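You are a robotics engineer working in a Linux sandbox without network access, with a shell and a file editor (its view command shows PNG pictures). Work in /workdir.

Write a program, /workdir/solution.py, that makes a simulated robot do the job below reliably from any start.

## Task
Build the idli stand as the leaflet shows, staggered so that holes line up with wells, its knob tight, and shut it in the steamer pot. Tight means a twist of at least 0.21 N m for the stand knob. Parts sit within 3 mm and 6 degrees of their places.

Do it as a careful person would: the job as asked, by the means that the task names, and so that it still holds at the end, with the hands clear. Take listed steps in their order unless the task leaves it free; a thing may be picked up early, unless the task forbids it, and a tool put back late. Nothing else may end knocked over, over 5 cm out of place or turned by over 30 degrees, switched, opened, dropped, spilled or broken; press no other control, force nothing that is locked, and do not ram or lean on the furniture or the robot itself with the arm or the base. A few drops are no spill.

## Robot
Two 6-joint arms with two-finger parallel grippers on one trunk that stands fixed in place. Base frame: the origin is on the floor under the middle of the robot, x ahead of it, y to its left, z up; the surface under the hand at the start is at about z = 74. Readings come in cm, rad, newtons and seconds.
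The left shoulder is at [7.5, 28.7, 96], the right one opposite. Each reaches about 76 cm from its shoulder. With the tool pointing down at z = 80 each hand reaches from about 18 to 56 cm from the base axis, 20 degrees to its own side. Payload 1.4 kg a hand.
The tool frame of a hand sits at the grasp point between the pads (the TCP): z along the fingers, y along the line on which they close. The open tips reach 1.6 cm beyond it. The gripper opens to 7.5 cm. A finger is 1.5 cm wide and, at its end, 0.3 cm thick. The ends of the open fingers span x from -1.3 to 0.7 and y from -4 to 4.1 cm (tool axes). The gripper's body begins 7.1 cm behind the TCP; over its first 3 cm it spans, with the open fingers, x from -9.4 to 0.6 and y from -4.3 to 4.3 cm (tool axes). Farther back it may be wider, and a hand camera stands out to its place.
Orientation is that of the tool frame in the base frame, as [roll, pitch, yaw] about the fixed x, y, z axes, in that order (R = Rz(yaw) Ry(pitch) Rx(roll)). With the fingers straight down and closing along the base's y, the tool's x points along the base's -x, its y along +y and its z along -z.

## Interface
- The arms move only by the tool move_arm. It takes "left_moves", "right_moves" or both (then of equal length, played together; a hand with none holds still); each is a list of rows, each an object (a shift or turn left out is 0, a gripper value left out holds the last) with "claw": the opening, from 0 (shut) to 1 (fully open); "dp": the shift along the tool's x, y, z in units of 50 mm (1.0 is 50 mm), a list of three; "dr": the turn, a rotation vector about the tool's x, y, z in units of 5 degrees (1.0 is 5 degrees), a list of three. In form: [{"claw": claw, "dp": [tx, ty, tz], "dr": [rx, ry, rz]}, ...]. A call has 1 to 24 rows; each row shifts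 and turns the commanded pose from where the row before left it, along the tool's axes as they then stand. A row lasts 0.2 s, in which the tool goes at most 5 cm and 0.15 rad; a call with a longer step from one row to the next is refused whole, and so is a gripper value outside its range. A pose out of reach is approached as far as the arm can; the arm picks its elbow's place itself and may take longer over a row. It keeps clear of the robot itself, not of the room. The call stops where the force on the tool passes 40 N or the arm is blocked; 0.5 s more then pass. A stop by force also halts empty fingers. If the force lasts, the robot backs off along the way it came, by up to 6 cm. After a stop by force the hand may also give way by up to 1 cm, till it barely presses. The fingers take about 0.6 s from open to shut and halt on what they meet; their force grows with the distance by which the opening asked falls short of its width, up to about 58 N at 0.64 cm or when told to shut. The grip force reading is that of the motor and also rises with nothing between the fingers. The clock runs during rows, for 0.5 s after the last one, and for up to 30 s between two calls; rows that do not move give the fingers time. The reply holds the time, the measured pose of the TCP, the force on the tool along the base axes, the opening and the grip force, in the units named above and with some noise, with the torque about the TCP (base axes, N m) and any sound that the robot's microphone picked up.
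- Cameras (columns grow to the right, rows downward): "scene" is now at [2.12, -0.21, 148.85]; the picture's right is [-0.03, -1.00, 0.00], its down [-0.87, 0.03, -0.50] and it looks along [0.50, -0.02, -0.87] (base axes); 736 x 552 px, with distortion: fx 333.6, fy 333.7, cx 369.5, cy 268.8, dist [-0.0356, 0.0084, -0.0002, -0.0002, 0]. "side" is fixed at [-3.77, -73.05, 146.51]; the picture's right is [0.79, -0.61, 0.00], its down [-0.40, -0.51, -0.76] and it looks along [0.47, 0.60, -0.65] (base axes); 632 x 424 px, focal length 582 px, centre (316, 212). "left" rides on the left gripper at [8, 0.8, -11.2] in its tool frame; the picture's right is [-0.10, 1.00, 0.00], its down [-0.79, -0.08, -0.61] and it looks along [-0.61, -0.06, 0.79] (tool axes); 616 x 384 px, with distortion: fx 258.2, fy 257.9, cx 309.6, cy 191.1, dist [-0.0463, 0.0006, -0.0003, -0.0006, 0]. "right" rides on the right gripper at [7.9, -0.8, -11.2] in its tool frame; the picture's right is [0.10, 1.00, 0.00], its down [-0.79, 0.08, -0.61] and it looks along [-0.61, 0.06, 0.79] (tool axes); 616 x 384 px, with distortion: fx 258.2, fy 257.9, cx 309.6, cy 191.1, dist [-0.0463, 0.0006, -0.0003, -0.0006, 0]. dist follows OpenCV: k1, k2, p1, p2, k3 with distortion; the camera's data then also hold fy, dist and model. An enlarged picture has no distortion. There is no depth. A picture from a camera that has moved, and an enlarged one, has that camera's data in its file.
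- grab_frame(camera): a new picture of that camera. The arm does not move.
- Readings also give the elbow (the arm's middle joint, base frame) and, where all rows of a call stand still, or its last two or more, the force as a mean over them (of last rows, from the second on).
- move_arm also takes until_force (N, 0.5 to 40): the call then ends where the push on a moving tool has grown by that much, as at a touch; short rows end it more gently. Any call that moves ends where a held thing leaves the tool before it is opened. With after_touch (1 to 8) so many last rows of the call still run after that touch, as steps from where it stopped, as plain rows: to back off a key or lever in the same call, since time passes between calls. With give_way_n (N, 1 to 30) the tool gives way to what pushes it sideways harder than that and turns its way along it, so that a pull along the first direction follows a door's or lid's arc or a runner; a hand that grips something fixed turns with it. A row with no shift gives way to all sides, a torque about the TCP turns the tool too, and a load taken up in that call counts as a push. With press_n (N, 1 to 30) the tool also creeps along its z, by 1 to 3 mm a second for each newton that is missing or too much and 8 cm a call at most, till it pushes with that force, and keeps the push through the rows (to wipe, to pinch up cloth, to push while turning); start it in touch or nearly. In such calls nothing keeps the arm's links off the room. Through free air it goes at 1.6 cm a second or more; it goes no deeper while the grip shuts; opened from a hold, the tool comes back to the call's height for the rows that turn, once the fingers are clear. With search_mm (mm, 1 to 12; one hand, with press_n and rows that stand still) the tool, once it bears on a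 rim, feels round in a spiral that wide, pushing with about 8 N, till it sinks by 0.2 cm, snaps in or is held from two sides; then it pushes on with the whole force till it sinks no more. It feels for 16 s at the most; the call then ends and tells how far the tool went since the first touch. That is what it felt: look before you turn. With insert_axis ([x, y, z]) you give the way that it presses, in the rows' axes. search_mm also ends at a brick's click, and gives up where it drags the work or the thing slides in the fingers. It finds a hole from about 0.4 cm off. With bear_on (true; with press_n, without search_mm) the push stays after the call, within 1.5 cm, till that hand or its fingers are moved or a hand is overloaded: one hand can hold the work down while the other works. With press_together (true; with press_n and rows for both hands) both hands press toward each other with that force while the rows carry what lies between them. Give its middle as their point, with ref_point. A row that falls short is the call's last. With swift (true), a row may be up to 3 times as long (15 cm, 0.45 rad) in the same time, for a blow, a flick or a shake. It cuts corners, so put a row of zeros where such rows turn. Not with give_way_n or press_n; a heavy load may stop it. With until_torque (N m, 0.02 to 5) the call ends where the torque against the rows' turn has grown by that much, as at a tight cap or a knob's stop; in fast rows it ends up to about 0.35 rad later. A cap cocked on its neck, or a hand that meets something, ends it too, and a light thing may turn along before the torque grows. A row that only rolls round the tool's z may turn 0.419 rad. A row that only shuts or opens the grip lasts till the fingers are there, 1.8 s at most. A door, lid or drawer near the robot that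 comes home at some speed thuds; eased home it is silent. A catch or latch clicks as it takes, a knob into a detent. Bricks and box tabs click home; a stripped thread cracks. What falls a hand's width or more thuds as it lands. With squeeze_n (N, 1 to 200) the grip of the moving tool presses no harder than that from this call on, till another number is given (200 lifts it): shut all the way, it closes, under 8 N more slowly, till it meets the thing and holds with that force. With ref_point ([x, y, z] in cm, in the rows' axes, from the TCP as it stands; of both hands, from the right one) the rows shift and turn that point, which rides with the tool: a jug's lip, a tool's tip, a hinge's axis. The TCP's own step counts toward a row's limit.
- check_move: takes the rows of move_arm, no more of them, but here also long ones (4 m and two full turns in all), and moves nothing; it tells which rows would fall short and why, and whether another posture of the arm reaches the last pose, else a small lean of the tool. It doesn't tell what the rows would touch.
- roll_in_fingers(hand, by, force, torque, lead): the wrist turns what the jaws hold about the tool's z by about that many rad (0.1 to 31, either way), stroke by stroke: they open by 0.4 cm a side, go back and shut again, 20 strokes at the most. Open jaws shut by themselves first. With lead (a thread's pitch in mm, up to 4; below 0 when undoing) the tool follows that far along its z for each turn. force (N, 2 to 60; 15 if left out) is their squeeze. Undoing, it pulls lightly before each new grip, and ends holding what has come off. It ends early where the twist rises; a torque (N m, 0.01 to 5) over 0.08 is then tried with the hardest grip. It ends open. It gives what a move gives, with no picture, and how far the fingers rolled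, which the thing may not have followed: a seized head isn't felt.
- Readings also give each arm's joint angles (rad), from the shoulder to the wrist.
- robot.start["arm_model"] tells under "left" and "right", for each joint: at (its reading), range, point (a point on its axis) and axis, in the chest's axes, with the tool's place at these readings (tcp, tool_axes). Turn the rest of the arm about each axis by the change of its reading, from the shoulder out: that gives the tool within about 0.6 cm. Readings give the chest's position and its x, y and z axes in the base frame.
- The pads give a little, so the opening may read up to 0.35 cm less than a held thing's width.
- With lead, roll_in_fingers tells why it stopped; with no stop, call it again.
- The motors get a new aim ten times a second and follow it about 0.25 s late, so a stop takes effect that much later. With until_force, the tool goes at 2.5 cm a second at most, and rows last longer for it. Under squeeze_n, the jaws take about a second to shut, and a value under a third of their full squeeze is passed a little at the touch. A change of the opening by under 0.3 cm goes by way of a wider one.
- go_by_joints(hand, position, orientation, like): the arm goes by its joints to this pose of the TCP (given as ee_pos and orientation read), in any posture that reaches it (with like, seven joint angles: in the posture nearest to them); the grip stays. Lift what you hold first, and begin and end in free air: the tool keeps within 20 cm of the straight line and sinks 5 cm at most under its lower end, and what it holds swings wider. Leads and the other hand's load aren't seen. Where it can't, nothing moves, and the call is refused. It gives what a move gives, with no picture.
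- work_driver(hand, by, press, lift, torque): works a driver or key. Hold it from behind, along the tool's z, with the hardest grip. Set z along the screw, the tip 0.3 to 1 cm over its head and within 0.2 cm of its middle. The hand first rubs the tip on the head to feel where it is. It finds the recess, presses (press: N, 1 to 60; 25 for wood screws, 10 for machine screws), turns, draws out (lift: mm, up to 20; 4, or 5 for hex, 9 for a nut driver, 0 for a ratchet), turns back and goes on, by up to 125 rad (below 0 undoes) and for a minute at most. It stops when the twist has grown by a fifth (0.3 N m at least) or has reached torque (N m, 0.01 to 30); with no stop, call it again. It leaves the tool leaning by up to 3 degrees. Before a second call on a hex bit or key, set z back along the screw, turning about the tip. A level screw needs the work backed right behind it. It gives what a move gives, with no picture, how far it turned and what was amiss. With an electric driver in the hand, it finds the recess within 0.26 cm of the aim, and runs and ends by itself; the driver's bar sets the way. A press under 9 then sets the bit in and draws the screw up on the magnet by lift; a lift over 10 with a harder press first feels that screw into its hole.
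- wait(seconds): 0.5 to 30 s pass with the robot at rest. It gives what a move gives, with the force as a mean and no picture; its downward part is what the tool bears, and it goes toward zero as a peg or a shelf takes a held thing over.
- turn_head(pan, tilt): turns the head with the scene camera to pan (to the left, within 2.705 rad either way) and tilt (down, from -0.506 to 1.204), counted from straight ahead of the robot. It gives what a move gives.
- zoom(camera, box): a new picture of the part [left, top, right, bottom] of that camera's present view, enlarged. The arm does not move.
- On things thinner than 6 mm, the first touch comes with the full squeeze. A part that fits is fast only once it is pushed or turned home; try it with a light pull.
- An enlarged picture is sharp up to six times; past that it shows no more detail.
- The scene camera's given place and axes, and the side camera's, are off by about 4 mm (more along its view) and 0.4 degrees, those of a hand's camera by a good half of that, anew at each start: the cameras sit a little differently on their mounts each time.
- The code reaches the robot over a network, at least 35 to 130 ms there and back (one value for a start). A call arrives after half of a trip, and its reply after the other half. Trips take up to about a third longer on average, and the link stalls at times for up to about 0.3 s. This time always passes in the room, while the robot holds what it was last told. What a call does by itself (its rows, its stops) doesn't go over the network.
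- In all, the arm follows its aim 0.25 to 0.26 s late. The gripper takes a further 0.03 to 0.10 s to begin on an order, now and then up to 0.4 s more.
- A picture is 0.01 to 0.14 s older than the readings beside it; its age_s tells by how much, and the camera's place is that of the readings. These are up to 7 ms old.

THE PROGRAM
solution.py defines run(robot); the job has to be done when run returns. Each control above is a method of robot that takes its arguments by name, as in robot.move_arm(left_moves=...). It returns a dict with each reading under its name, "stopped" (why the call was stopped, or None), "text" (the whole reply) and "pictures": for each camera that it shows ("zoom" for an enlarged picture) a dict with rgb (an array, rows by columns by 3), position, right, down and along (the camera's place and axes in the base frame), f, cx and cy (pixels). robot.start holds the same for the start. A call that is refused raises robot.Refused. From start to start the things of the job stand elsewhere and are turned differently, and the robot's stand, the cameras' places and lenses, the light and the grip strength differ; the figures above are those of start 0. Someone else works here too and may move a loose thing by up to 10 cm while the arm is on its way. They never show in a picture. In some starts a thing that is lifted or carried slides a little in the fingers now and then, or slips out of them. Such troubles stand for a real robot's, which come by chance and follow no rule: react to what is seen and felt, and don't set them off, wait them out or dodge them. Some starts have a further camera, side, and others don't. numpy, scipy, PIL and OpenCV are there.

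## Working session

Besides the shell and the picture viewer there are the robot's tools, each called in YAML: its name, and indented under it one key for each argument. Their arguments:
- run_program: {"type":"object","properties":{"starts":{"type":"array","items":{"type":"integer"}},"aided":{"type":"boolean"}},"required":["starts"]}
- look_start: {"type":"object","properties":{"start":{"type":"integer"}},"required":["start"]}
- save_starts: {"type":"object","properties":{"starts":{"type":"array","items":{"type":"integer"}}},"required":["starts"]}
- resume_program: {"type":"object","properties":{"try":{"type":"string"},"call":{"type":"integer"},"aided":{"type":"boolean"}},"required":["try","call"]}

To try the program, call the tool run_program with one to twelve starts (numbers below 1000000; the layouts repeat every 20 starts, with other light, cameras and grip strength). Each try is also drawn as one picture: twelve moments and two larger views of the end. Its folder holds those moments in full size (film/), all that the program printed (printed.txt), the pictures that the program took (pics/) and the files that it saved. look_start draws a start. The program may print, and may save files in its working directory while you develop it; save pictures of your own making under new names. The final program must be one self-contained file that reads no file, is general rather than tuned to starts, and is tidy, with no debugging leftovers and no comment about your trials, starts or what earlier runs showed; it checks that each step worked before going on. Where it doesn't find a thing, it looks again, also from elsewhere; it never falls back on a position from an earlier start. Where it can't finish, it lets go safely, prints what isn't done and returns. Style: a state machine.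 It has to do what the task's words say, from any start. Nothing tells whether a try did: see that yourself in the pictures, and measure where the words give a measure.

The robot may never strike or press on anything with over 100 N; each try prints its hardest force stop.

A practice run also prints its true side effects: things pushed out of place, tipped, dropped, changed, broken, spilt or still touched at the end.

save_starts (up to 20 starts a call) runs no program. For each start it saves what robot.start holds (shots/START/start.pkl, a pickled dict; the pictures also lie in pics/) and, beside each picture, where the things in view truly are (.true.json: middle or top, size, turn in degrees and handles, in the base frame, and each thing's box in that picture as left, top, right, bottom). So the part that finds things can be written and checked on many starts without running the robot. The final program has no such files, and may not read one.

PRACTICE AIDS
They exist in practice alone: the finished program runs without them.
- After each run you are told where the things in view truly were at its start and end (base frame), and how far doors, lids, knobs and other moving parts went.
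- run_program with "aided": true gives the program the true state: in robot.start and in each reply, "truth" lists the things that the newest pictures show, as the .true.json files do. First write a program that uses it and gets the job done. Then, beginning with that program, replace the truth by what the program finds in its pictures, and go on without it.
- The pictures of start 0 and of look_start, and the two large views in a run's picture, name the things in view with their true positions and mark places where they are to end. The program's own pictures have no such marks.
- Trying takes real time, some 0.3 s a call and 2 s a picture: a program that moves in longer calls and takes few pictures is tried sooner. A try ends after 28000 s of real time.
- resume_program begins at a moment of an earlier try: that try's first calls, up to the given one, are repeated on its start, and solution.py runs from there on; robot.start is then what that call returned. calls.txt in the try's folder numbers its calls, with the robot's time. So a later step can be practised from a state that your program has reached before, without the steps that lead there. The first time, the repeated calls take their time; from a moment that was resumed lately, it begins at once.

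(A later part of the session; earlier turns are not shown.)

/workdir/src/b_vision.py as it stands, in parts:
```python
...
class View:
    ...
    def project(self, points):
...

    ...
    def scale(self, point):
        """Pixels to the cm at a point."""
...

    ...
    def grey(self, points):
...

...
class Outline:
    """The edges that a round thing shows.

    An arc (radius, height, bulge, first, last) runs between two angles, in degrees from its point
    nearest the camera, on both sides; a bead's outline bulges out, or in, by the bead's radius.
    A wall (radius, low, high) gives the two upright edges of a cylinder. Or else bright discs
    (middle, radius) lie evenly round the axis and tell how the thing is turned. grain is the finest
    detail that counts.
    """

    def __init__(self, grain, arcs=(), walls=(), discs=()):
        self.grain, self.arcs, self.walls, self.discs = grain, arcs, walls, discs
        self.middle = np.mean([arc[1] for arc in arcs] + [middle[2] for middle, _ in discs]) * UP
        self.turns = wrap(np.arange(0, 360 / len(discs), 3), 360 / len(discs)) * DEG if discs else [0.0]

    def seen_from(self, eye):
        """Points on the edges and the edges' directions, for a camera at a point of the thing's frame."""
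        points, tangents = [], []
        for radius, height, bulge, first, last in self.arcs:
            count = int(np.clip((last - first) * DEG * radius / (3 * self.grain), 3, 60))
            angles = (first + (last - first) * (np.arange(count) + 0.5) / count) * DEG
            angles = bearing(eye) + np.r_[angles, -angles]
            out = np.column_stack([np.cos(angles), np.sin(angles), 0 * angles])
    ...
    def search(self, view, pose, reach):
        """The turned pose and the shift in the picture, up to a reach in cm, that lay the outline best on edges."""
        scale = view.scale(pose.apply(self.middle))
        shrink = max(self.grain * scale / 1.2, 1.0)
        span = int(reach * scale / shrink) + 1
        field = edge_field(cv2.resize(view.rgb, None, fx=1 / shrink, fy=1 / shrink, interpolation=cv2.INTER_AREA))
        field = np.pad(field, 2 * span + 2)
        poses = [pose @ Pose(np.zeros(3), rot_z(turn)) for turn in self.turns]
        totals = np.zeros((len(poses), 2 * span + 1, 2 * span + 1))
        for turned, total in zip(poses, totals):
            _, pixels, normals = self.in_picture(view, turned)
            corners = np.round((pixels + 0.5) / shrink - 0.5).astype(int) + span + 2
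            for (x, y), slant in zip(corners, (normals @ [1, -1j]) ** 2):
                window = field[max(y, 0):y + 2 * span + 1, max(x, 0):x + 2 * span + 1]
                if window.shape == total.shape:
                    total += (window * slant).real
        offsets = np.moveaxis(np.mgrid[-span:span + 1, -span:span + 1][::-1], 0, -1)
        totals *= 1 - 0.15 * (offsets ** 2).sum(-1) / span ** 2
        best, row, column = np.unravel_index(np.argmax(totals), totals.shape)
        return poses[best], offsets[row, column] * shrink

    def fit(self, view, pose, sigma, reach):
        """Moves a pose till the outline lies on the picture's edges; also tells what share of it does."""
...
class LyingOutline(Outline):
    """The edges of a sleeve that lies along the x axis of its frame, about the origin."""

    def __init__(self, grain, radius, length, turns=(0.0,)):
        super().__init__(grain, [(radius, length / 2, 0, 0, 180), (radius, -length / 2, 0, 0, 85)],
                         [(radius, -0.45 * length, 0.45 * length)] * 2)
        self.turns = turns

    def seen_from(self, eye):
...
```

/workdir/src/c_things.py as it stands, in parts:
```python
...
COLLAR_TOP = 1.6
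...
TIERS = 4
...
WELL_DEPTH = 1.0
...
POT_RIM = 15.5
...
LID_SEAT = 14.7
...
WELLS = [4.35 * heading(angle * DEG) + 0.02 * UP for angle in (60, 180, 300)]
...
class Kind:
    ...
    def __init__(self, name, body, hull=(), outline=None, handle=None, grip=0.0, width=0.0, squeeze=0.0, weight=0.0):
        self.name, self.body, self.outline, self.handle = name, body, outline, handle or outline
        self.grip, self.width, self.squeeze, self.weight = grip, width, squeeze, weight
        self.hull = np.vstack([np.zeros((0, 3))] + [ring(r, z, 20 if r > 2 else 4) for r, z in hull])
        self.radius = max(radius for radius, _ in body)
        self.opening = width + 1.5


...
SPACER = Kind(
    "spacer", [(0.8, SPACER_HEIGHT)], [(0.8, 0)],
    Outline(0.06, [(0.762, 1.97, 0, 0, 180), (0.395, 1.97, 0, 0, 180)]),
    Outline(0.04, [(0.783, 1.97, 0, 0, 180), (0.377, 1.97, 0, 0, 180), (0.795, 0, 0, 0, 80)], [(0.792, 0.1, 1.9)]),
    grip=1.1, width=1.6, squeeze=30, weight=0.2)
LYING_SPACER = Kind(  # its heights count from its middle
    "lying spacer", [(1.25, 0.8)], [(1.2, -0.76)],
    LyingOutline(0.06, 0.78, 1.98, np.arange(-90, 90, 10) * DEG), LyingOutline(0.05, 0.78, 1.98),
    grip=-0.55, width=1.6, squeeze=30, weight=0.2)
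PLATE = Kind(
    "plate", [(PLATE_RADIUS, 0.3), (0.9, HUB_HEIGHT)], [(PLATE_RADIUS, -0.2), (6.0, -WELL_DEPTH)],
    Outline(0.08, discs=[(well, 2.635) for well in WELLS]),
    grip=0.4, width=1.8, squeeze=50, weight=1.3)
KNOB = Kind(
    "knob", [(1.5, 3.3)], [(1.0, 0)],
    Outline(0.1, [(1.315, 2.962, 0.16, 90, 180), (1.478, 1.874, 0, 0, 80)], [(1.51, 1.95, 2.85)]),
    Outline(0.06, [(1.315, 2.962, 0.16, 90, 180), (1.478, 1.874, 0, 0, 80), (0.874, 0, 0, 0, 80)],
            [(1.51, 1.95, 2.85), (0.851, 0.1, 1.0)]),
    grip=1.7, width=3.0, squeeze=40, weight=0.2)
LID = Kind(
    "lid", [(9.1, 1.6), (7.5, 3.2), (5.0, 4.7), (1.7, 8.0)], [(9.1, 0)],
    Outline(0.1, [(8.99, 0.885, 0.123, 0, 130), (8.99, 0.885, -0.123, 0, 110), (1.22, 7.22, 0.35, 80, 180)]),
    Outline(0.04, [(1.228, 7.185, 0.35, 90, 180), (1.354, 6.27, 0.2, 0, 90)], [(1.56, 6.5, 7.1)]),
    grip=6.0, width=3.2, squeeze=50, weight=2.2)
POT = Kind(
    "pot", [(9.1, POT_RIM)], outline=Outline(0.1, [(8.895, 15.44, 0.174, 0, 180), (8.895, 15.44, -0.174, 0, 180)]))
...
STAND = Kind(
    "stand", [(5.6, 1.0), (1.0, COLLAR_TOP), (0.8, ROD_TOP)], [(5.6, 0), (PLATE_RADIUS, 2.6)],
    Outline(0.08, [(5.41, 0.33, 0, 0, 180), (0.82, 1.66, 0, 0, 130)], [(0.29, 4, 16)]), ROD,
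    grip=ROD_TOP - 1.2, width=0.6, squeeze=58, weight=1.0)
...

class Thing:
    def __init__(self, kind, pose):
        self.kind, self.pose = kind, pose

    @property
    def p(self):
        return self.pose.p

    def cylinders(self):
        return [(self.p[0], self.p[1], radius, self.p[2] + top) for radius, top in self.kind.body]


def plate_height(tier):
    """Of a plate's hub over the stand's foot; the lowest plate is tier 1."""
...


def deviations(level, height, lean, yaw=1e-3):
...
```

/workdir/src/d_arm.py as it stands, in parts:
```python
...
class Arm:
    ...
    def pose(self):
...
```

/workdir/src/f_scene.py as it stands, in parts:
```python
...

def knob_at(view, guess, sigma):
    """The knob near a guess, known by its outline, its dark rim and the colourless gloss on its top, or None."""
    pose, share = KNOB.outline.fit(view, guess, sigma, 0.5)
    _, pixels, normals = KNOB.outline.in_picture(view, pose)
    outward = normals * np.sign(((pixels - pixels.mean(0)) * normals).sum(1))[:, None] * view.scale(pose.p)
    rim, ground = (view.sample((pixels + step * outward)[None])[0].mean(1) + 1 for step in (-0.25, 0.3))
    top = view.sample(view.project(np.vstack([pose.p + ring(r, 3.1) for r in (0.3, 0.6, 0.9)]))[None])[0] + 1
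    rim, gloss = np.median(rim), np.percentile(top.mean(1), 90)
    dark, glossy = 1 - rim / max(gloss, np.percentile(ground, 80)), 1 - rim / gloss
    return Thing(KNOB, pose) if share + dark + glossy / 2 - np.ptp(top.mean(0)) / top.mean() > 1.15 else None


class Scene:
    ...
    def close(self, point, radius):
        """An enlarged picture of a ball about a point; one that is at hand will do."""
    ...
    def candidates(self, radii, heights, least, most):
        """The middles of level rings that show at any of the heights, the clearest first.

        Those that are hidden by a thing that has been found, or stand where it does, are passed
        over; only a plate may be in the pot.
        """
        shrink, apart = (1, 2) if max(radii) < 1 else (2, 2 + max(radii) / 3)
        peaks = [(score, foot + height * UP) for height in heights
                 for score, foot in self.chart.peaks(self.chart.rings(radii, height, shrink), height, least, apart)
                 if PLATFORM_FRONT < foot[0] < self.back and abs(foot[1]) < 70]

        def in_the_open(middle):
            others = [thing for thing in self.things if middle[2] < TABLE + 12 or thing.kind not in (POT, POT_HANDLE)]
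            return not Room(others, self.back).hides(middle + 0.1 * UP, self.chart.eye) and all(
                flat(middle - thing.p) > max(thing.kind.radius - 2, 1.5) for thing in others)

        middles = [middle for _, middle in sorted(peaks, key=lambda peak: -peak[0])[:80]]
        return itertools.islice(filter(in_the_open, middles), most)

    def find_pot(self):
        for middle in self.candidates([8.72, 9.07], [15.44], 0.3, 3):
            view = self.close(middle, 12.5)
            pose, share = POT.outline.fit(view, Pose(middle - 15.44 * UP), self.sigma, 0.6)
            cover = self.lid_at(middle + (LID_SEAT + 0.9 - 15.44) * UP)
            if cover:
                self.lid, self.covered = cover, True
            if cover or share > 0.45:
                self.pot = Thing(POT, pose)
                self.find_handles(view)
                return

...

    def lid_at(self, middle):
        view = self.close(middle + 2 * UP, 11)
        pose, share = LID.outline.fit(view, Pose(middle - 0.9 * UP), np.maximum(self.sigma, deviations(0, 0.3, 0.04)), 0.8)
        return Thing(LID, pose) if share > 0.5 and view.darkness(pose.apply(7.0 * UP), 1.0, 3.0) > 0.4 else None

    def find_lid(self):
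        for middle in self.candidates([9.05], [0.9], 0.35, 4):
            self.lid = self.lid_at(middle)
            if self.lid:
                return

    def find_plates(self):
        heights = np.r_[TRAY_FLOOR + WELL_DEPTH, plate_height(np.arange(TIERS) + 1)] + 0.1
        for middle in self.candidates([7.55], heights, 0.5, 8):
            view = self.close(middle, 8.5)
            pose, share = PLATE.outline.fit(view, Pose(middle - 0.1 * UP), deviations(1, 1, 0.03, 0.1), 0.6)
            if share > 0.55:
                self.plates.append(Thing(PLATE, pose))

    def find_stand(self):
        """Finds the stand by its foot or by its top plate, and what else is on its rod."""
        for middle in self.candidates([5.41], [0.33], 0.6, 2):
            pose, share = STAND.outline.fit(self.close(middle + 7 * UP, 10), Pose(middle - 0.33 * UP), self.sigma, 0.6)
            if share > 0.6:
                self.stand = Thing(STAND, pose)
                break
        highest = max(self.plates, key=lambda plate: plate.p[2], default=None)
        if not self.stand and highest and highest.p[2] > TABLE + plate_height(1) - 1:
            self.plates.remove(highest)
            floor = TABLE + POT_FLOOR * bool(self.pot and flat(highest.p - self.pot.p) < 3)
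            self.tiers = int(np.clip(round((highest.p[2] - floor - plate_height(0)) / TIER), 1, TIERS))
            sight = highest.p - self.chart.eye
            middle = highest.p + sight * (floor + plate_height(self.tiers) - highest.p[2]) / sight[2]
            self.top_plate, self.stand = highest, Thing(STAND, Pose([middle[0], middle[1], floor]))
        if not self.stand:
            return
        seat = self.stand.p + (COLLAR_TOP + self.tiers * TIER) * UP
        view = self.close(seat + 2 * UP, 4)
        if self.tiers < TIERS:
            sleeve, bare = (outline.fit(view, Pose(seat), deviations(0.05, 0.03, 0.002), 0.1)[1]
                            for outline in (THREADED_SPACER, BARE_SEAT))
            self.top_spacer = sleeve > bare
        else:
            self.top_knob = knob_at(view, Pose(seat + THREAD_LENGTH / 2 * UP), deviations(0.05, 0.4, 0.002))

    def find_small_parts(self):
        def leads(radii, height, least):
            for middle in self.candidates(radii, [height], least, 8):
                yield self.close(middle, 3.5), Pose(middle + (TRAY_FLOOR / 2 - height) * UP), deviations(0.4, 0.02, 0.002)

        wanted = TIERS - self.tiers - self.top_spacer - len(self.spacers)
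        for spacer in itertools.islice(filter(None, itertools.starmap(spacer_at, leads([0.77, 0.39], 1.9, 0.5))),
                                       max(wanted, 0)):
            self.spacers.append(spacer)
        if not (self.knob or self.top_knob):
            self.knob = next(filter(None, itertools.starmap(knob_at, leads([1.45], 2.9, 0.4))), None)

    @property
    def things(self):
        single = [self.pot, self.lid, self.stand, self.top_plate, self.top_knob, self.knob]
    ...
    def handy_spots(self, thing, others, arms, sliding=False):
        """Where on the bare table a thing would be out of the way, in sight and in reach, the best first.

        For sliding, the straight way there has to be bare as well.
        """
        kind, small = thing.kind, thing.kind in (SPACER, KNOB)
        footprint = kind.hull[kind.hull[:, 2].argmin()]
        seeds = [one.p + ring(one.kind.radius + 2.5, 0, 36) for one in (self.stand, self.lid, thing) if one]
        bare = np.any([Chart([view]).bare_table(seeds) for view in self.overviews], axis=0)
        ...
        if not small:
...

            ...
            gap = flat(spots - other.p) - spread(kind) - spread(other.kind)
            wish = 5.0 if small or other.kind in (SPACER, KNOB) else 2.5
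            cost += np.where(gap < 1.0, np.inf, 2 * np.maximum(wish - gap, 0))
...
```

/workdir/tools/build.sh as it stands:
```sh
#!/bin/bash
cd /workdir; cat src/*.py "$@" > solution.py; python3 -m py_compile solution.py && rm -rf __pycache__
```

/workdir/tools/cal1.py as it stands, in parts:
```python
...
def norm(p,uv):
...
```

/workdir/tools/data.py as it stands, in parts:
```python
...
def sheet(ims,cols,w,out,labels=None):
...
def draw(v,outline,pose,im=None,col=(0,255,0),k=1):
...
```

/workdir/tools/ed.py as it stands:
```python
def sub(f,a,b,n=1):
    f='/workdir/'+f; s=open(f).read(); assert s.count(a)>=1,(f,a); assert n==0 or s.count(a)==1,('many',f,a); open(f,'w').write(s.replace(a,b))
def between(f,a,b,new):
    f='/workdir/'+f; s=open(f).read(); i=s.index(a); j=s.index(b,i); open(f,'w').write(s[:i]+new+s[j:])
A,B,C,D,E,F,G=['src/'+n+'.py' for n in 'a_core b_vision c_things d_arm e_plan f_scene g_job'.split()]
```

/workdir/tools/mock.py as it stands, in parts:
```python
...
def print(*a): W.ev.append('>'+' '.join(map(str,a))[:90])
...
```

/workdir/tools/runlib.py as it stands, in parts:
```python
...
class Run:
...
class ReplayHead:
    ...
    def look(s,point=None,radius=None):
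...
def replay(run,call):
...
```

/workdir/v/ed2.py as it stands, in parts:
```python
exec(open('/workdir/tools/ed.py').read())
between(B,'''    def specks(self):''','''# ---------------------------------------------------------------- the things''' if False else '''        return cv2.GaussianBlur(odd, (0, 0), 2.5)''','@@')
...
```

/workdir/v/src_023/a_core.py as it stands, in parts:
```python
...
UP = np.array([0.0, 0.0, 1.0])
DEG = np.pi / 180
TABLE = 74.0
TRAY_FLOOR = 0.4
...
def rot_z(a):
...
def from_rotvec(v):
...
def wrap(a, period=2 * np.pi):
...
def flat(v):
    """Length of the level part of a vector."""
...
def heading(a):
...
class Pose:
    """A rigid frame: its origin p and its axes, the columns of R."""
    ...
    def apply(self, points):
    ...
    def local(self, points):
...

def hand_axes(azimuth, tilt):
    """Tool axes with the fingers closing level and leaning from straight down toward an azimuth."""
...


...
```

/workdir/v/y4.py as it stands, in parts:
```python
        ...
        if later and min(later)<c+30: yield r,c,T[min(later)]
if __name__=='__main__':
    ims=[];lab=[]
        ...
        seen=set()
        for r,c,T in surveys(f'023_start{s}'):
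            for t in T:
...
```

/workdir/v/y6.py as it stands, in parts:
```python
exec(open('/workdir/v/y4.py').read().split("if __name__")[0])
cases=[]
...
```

View /workdir/v/a.png

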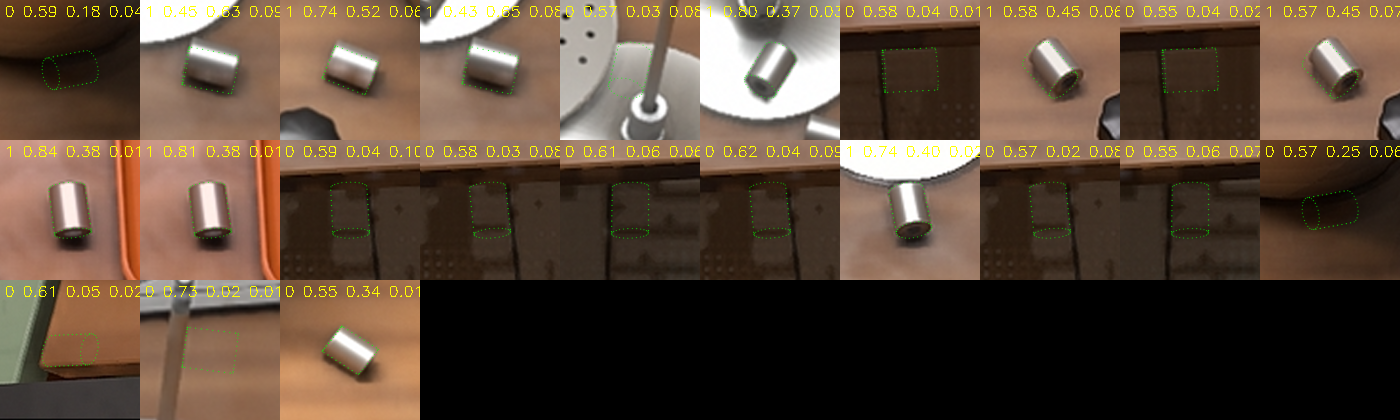

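```bash
cd /workdir && cat > v/y7.py <<'E'
exec(open('/workdir/v/y4.py').read().split("if __name__")[0])
ims=[];lab=[]
def add(r,c,p,name):
    job=replay(r,c); sc=job.scene; H=job.head; p=np.array(p)
    v=max(H.pics[1:4],key=lambda v:min(*v.project(p),*(v.size-v.project(p))))
    cpx=v.project(p); k=360/(34*v.scale(p)); M=np.array([[k,0,180-k*cpx[0]],[0,k,180-k*cpx[1]]])
    im=v.rgb.copy()
    for t in sc.things:
        if t.kind.outline: draw(v,t.kind.outline,t.pose,im,(0,255,0) if t not in sc.stack else (255,0,0))
    ims.append(cv2.warpAffine(im,M,(360,360),flags=cv2.INTER_CUBIC)); lab.append(name)
    print(name,'stand',sc.stand and sc.stand.p.round(1),sc.tiers,[(t.p.round(1),round(t.pose.lean/DEG)) for t in sc.plates if flat(t.p-p)<6],'lid',sc.lid and (sc.lid.p.round(1),round(sc.lid.pose.lean/DEG)),sc.covered)
for s,c,p in [(81,155,[52.2,-6,75.3]),(82,147,[43.5,-5.9,75.7]),(85,160,[55.1,16.5,75.7]),(88,284,[45.4,7.4,75.8]),(97,160,[42.2,1.8,75.5]),(91,155,[40.1,-.9,75.4]),(91,182,[36.4,-50.5,77.5]),(91,303,[44.3,-38.1,93.2]),(97,272,[42.9,-48.3,83.1]),(81,256,[26.7,-59.3,77.8])]:
    r=Run(f'023_start{s}'); c=min(r.dev['states'],key=lambda k:abs(k-c)); add(r,c,p,f'{s}/{c}')
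r=Run('022_start64'); c=min(k for k in r.dev['states'] if k>251); add(r,c,[47.6,4.9,77.1],'64')
sheet(ims,4,360,'v/a.png',lab)
E
python3 v/y7.py
```

```text
81/155 stand [ 45.  -13.4  74. ] 0 [(array([52. , -5.6, 75.6]), 7)] lid (array([ 33.2, -50.1,  73.9]), 0) False
82/148 stand [ 48.2 -14.1  74. ] 0 [(array([44. , -5.7, 75.4]), 9)] lid (array([ 33.7, -50.3,  73.8]), 1) False
85/158 stand [57.1  1.8 74. ] 0 [(array([55.2, 16.3, 75.5]), 3)] lid (array([ 38.2, -40.6,  74. ]), 0) False
88/284 stand [39.  -7.1 74. ] 1 [(array([45.5,  7.5, 75.6]), 6)] lid (array([ 28.4, -45.4,  73.9]), 0) False
97/158 stand [ 46.9 -10.9  74. ] 0 [(array([42. ,  1.9, 75.3]), 4)] lid (array([ 38. , -50.4,  73.9]), 0) False
91/155 stand [47.1 -9.7 74. ] 0 [] lid (array([ 28.5, -50.2,  73.9]), 0) False
91/184 stand [47.1 -9.7 74. ] 0 [] lid (array([ 28. , -50.3,  74. ]), 0) False
91/304 stand [47.1 -9.7 74. ] 0 [] lid None False
97/272 stand [ 46.9 -10.9  74. ] 0 [] lid None False
81/256 stand [ 45.  -13.4  74. ] 0 [] lid None False
64 stand [44.2 -5.4 74. ] 1 [] lid (array([ 39.2, -50.8,  73.9]), 0) False
```

View /workdir/v/a.png

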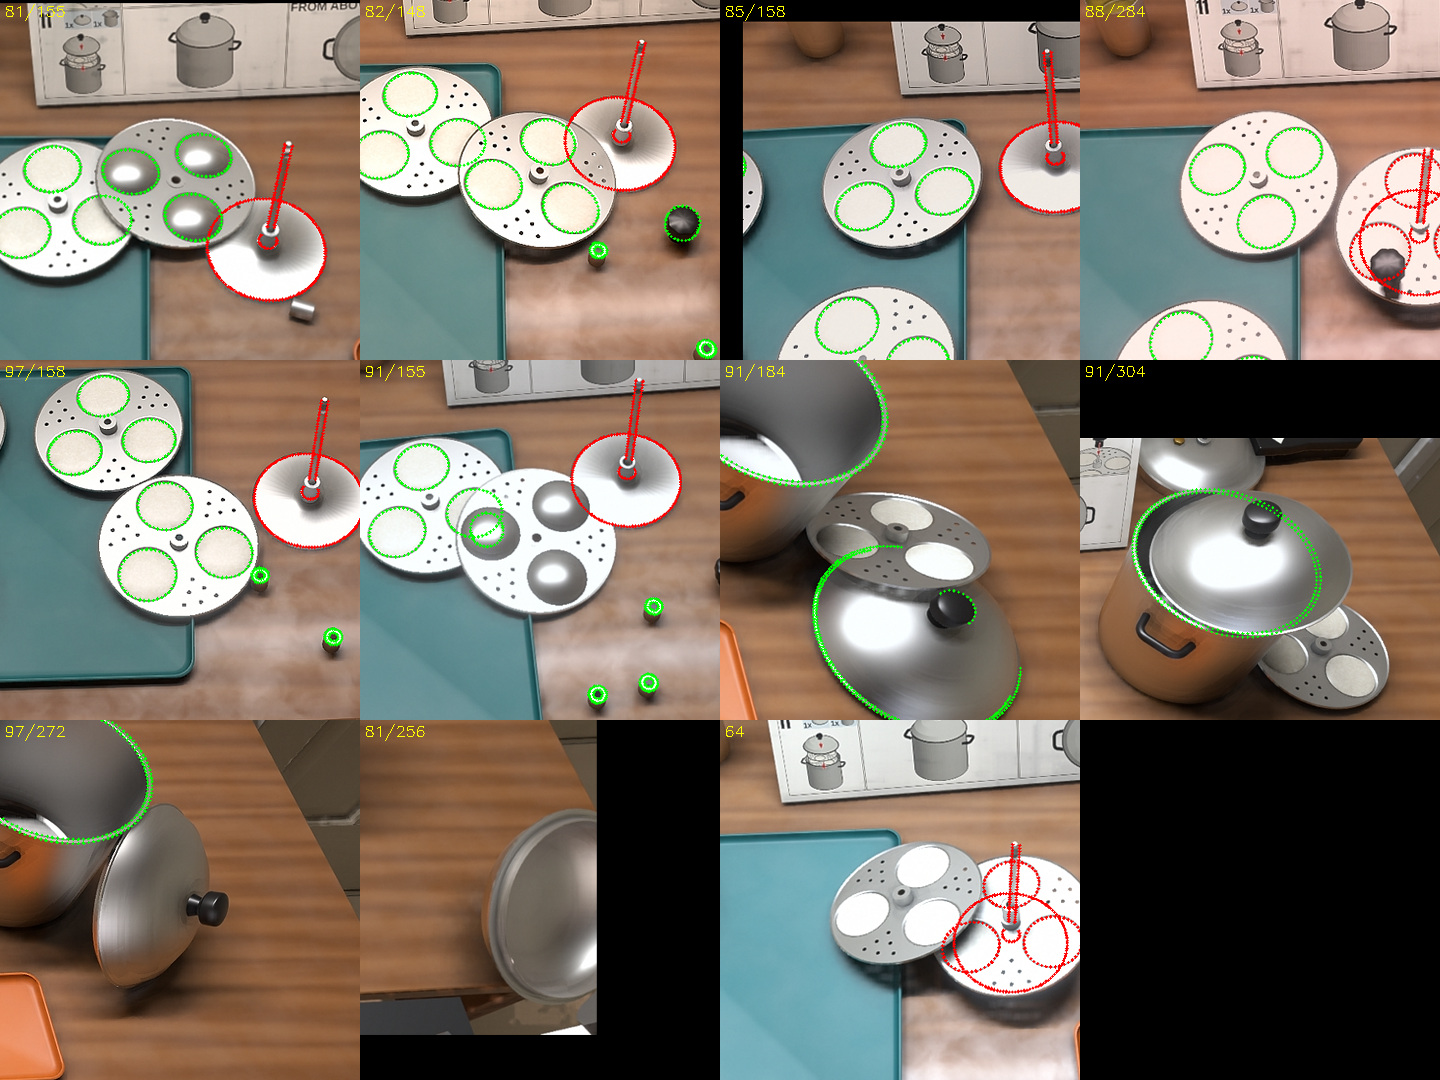

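```bash
cd /workdir && cat > v/ed3.py <<'E'
exec(open('/workdir/tools/ed.py').read())
# ---- outlines
sub(B,'''    (middle, radius) lie evenly round the axis and tell how the thing is turned. grain is the finest
    detail that counts.
    """

    def __init__(self, grain, arcs=(), walls=(), discs=()):
        self.grain, self.arcs, self.walls, self.discs = grain, arcs, walls, discs
        self.middle = np.mean([arc[1] for arc in arcs] + [middle[2] for middle, _ in discs]) * UP
        self.turns = wrap(np.arange(0, 360 / len(discs), 3), 360 / len(discs)) * DEG if discs else [0.0]
''','''    (middle, radius) lie round the axis and tell how the thing is turned. grain is the finest detail
    that counts; turns are the changes of a guessed pose that a search tries.
    """

    def __init__(self, grain, arcs=(), walls=(), discs=(), turns=None):
        self.grain, self.arcs, self.walls, self.discs, self.turns = grain, arcs, walls, discs, turns or yawed([0])
        self.middle = np.mean([arc[1] for arc in arcs] + [middle[2] for middle, _ in discs]) * UP
''')
sub(B,"poses = [pose @ Pose(np.zeros(3), rot_z(turn)) for turn in self.turns]","poses = [pose @ turn for turn in self.turns]")
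sub(B,'''    def __init__(self, grain, radius, length, turns=(0.0,)):
        super().__init__(grain, [(radius, length / 2, 0, 0, 180), (radius, -length / 2, 0, 0, 85)],
                         [(radius, -0.45 * length, 0.45 * length)] * 2)
        self.turns = turns
''','''    def __init__(self, grain, radius, length, turns=None):
        super().__init__(grain, [(radius, length / 2, 0, 0, 180), (radius, -length / 2, 0, 0, 85)],
                         [(radius, -0.45 * length, 0.45 * length)] * 2, turns=turns)
''')
sub(A,'''def hand_axes(''','''def yawed(degrees):
    return [Pose(np.zeros(3), rot_z(angle * DEG)) for angle in degrees]


def leaning(radius):
    """Poses of a disc that stands on its rim, leaning every way."""
    return [Pose(radius * np.sin(lean) * UP, from_rotvec(lean * heading(direction)))
            for lean in np.arange(9, 64, 9) * DEG for direction in np.arange(0, 360, 24) * DEG]


def hand_axes(''')
sub(C,"LyingOutline(0.06, 0.78, 1.98, np.arange(-90, 90, 10) * DEG)","LyingOutline(0.06, 0.78, 1.98, yawed(range(-90, 90, 10)))")
sub(C,"Outline(0.08, discs=[(well, 2.635) for well in WELLS]),","Outline(0.08, discs=[(well, 2.635) for well in WELLS], turns=yawed(range(-60, 60, 3))),")
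sub(C,'''        self.opening = width + 1.5
''','''        self.opening, self.small = width + 1.5, self.radius < 2
''')
sub(C,'''        return [(self.p[0], self.p[1], radius, self.p[2] + top) for radius, top in self.kind.body]
''','''        return [(*self.pose.apply(top * UP)[:2], radius, self.pose.apply(top * UP)[2] + radius * np.sin(self.pose.lean))
                for radius, top in self.kind.body]
''')
sub(C,'''

class Thing:''','''
LEANING_RIM = {PLATE: Outline(0.25, [(7.6, 0.1, 0, 0, 180)], turns=leaning(7.6)),
               LID: Outline(0.25, [(9.05, 0.8, 0, 0, 130)], turns=leaning(9.05))}


class Thing:''')
# ---- scene
sub(F,'''def knob_at(''','''def lying_spacer_at(view, guess, sigma):
    """A spacer on its side near a guess, known by its outline and the bright stripe along it, or None."""
    pose, share = LYING_SPACER.outline.fit(view, guess, sigma, 1.6)
    eye = pose.local(view.pose.p)
    angles = np.arctan2(eye[1], eye[2]) + np.linspace(-1.1, 1.1, 11)
    skin = [[x, 0.78 * np.sin(angle), 0.78 * np.cos(angle)] for angle in angles for x in np.linspace(-0.7, 0.7, 7)]
    greys = view.grey(pose.apply(skin)).reshape(11, 7) + 10
    across = greys.mean(1)
    stripe = 1 - across[[0, -1]].max() / across.max() - 2 * (greys / across[:, None]).std()
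    return Thing(LYING_SPACER, pose) if share > 0.4 and stripe > 0.15 else None


def knob_at(''')
sub(F,'''                flat(middle - thing.p) > max(thing.kind.radius - 2, 1.5) for thing in others)
''','''                flat(middle - thing.p) > (1.8 if thing.kind is STAND else max(thing.kind.radius - 2, 1.5))
                for thing in others)
''')
sub(F,'''        shrink, apart = (1, 2) if max(radii) < 1 else''','''        shrink, apart = (1, 2) if min(radii) < 1 else''')
sub(C,'''"stand", [(5.6, 1.0), (1.0, COLLAR_TOP)''','''"stand", [(5.6, 0.6), (1.0, COLLAR_TOP)''')
sub(F,'''    def lid_at(self, middle):
        view = self.close(middle + 2 * UP, 11)
        pose, share = LID.outline.fit(view, Pose(middle - 0.9 * UP), np.maximum(self.sigma, deviations(0, 0.3, 0.04)), 0.8)
        return''','''    def lid_at(self, guess):
        view = self.close(guess.apply(3 * UP), 11)
        pose, share = LID.outline.fit(view, guess, np.maximum(self.sigma, deviations(0, 0.3, 0.04)), 0.8)
        return''')
sub(F,"cover = self.lid_at(middle + (LID_SEAT + 0.9 - 15.44) * UP)","cover = self.lid_at(Pose(middle + (LID_SEAT - 15.44) * UP))")
sub(F,"self.lid = self.lid_at(middle)","self.lid = self.lid_at(Pose(middle - 0.9 * UP))")
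between(F,'''    def find_plates(self):''','''    def find_stand(self):''','''    def plate_at(self, guess):
        pose, share = PLATE.outline.fit(self.close(guess.p, 8.5), guess, deviations(1, 1, 0.03, 0.1), 0.6)
        return Thing(PLATE, pose) if share > 0.55 else None

    def find_plates(self):
        heights = np.r_[TRAY_FLOOR + WELL_DEPTH, plate_height(np.arange(TIERS) + 1)] + 0.1
        for middle in self.candidates([7.55], heights, 0.5, 8):
            self.plates += filter(None, [self.plate_at(Pose(middle - 0.1 * UP))])

    def find_fallen(self, fallen):
        """Looks round where a plate or the lid fell for it leaning on something, the lid also on the pot."""
        kind, leads = fallen.kind, []
        if not {PLATE: len(self.plates) + self.tiers < TIERS, LID: not self.lid}.get(kind):
            return
        for height, span in [(0.4, 14)] + [(POT_RIM - 1, 7)] * (kind is LID):
            middle = np.r_[fallen.p[:2], TABLE + height]
            view = self.close(middle + 3 * UP, span + 10)
            leads += [LEANING_RIM[kind].fit(view, Pose(middle + [x, y, 0]), deviations(5, 0.5, 0.15), 4.5)
                      for x, y in itertools.product(range(-span, span + 1, 7), repeat=2)]
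        fresh = [pose for pose, _ in sorted(leads, key=lambda lead: -lead[1])
                 if all(np.linalg.norm(pose.p - thing.p) > 4 for thing in self.things if thing.kind is kind)]
        found = next(filter(None, map(self.lid_at if kind is LID else self.plate_at, fresh[:5])), None)
        if found and kind is PLATE:
            self.plates.append(found)
        elif found:
            self.lid, self.covered = found, found.p[2] > TABLE + 12
            self.pot = self.pot or Thing(POT, Pose(np.r_[found.p[:2], TABLE]))

''')
sub(F,'''        highest = max(self.plates, key=lambda plate: plate.p[2], default=None)
''','''        level = [plate for plate in self.plates if plate.pose.lean < 5 * DEG]
        highest = max(level, key=lambda plate: plate.p[2], default=None)
''')
between(F,'''    def find_small_parts(self):''','''    @property
    def things(self):''','''    def find_small_parts(self):
        def found(test, radii, height, origin, least):
            for middle in self.candidates(radii, [height], least, 12 if test is lying_spacer_at else 8):
                guess = Pose(np.r_[middle[:2], TABLE + TRAY_FLOOR / 2 + origin])
                yield from filter(None, [test(self.close(middle, 3.5), guess, deviations(0.5, 0.02, 0.002, 0.1))])

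        if not (self.knob or self.top_knob):
            self.knob = next(found(knob_at, [1.45], 2.9, 0, 0.4), None)
        for spacers in (found(spacer_at, [0.77, 0.39], 1.9, 0, 0.5),
                        found(lying_spacer_at, [0.8, 0.95, 1.1], 0.9, 0.76, 0.28)):
            for spacer in itertools.islice(spacers, max(TIERS - self.tiers - self.top_spacer - len(self.spacers), 0)):
                self.spacers.append(spacer)

''')
sub(F,"kind, small = thing.kind, thing.kind in (SPACER, KNOB)","kind, small = thing.kind, thing.kind.small")
sub(F,"wish = 5.0 if small or other.kind in (SPACER, KNOB) else 2.5","wish = 5.0 if small or other.kind.small else 2.5")
E
python3 v/ed3.py && tools/build.sh && cat > v/y8.py <<'E'
exec(open('/workdir/v/y4.py').read().split("if __name__")[0])
import time
ims=[];lab=[]
def add(r,c,p,name,kind,drop):
    job=replay(r,c); sc=job.scene; H=job.head; p=np.array(p); t0=time.process_time(); sc.views=[]
    H.look=lambda point,radius: max(H.pics[1:4],key=lambda v:min(*v.project(point),*(v.size-v.project(point))))
    sc.close=H.look
    sc.find_fallen(Thing(kind,Pose(drop+[93])))
    v=H.look(p,0)
    cpx=v.project(p); k=360/(34*v.scale(p)); M=np.array([[k,0,180-k*cpx[0]],[0,k,180-k*cpx[1]]])
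    im=v.rgb.copy()
    for t in sc.things:
        if t.kind.outline: draw(v,t.kind.outline,t.pose,im,(0,255,0) if t not in sc.stack else (255,0,0))
    ims.append(cv2.warpAffine(im,M,(360,360),flags=cv2.INTER_CUBIC)); lab.append(name)
    print(name,p,'%.1fs'%(time.process_time()-t0),[(t.p.round(1),round(t.pose.lean/DEG)) for t in sc.plates if flat(t.p-p)<6],'lid',sc.lid and (sc.lid.p.round(1),round(sc.lid.pose.lean/DEG)),sc.covered)
for s,c,p,k,d in [(91,155,[40.1,-.9,75.4],PLATE,[44.2,-5]),(91,182,[36.4,-50.5,77.5],PLATE,[31,-46]),(91,303,[44.3,-38.1,93.2],LID,[43.4,-38.5]),(97,272,[42.9,-48.3,83.1],LID,[42.1,-48.6]),(81,256,[26.7,-59.3,77.8],LID,[41.6,-45.4])]:
    r=Run(f'023_start{s}'); c=min(r.dev['states'],key=lambda k:abs(k-c)); add(r,c,p,f'{s}/{c}',k,d)
r=Run('022_start64'); c=min(k for k in r.dev['states'] if k>251); add(r,c,[47.6,4.9,77.1],'64',PLATE,[45,-3])
sheet(ims,3,360,'v/a.png',lab)
E
python3 v/y8.py
```

```text
91/155 [40.1 -0.9 75.4] 3.6s [] lid (array([ 28.5, -50.2,  73.9]), 0) False
91/184 [ 36.4 -50.5  77.5] 3.2s [(array([ 36.6, -50. ,  77.6]), 27)] lid (array([ 28. , -50.3,  74. ]), 0) False
91/304 [ 44.3 -38.1  93.2] 4.1s [] lid None False
97/272 [ 42.9 -48.3  83.1] 3.0s [] lid None False
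81/256 [ 26.7 -59.3  77.8] 2.9s [] lid None False
64 [47.6  4.9 77.1] 2.9s [(array([47.8,  4.4, 76.7]), 19)] lid (array([ 39.2, -50.8,  73.9]), 0) False
```

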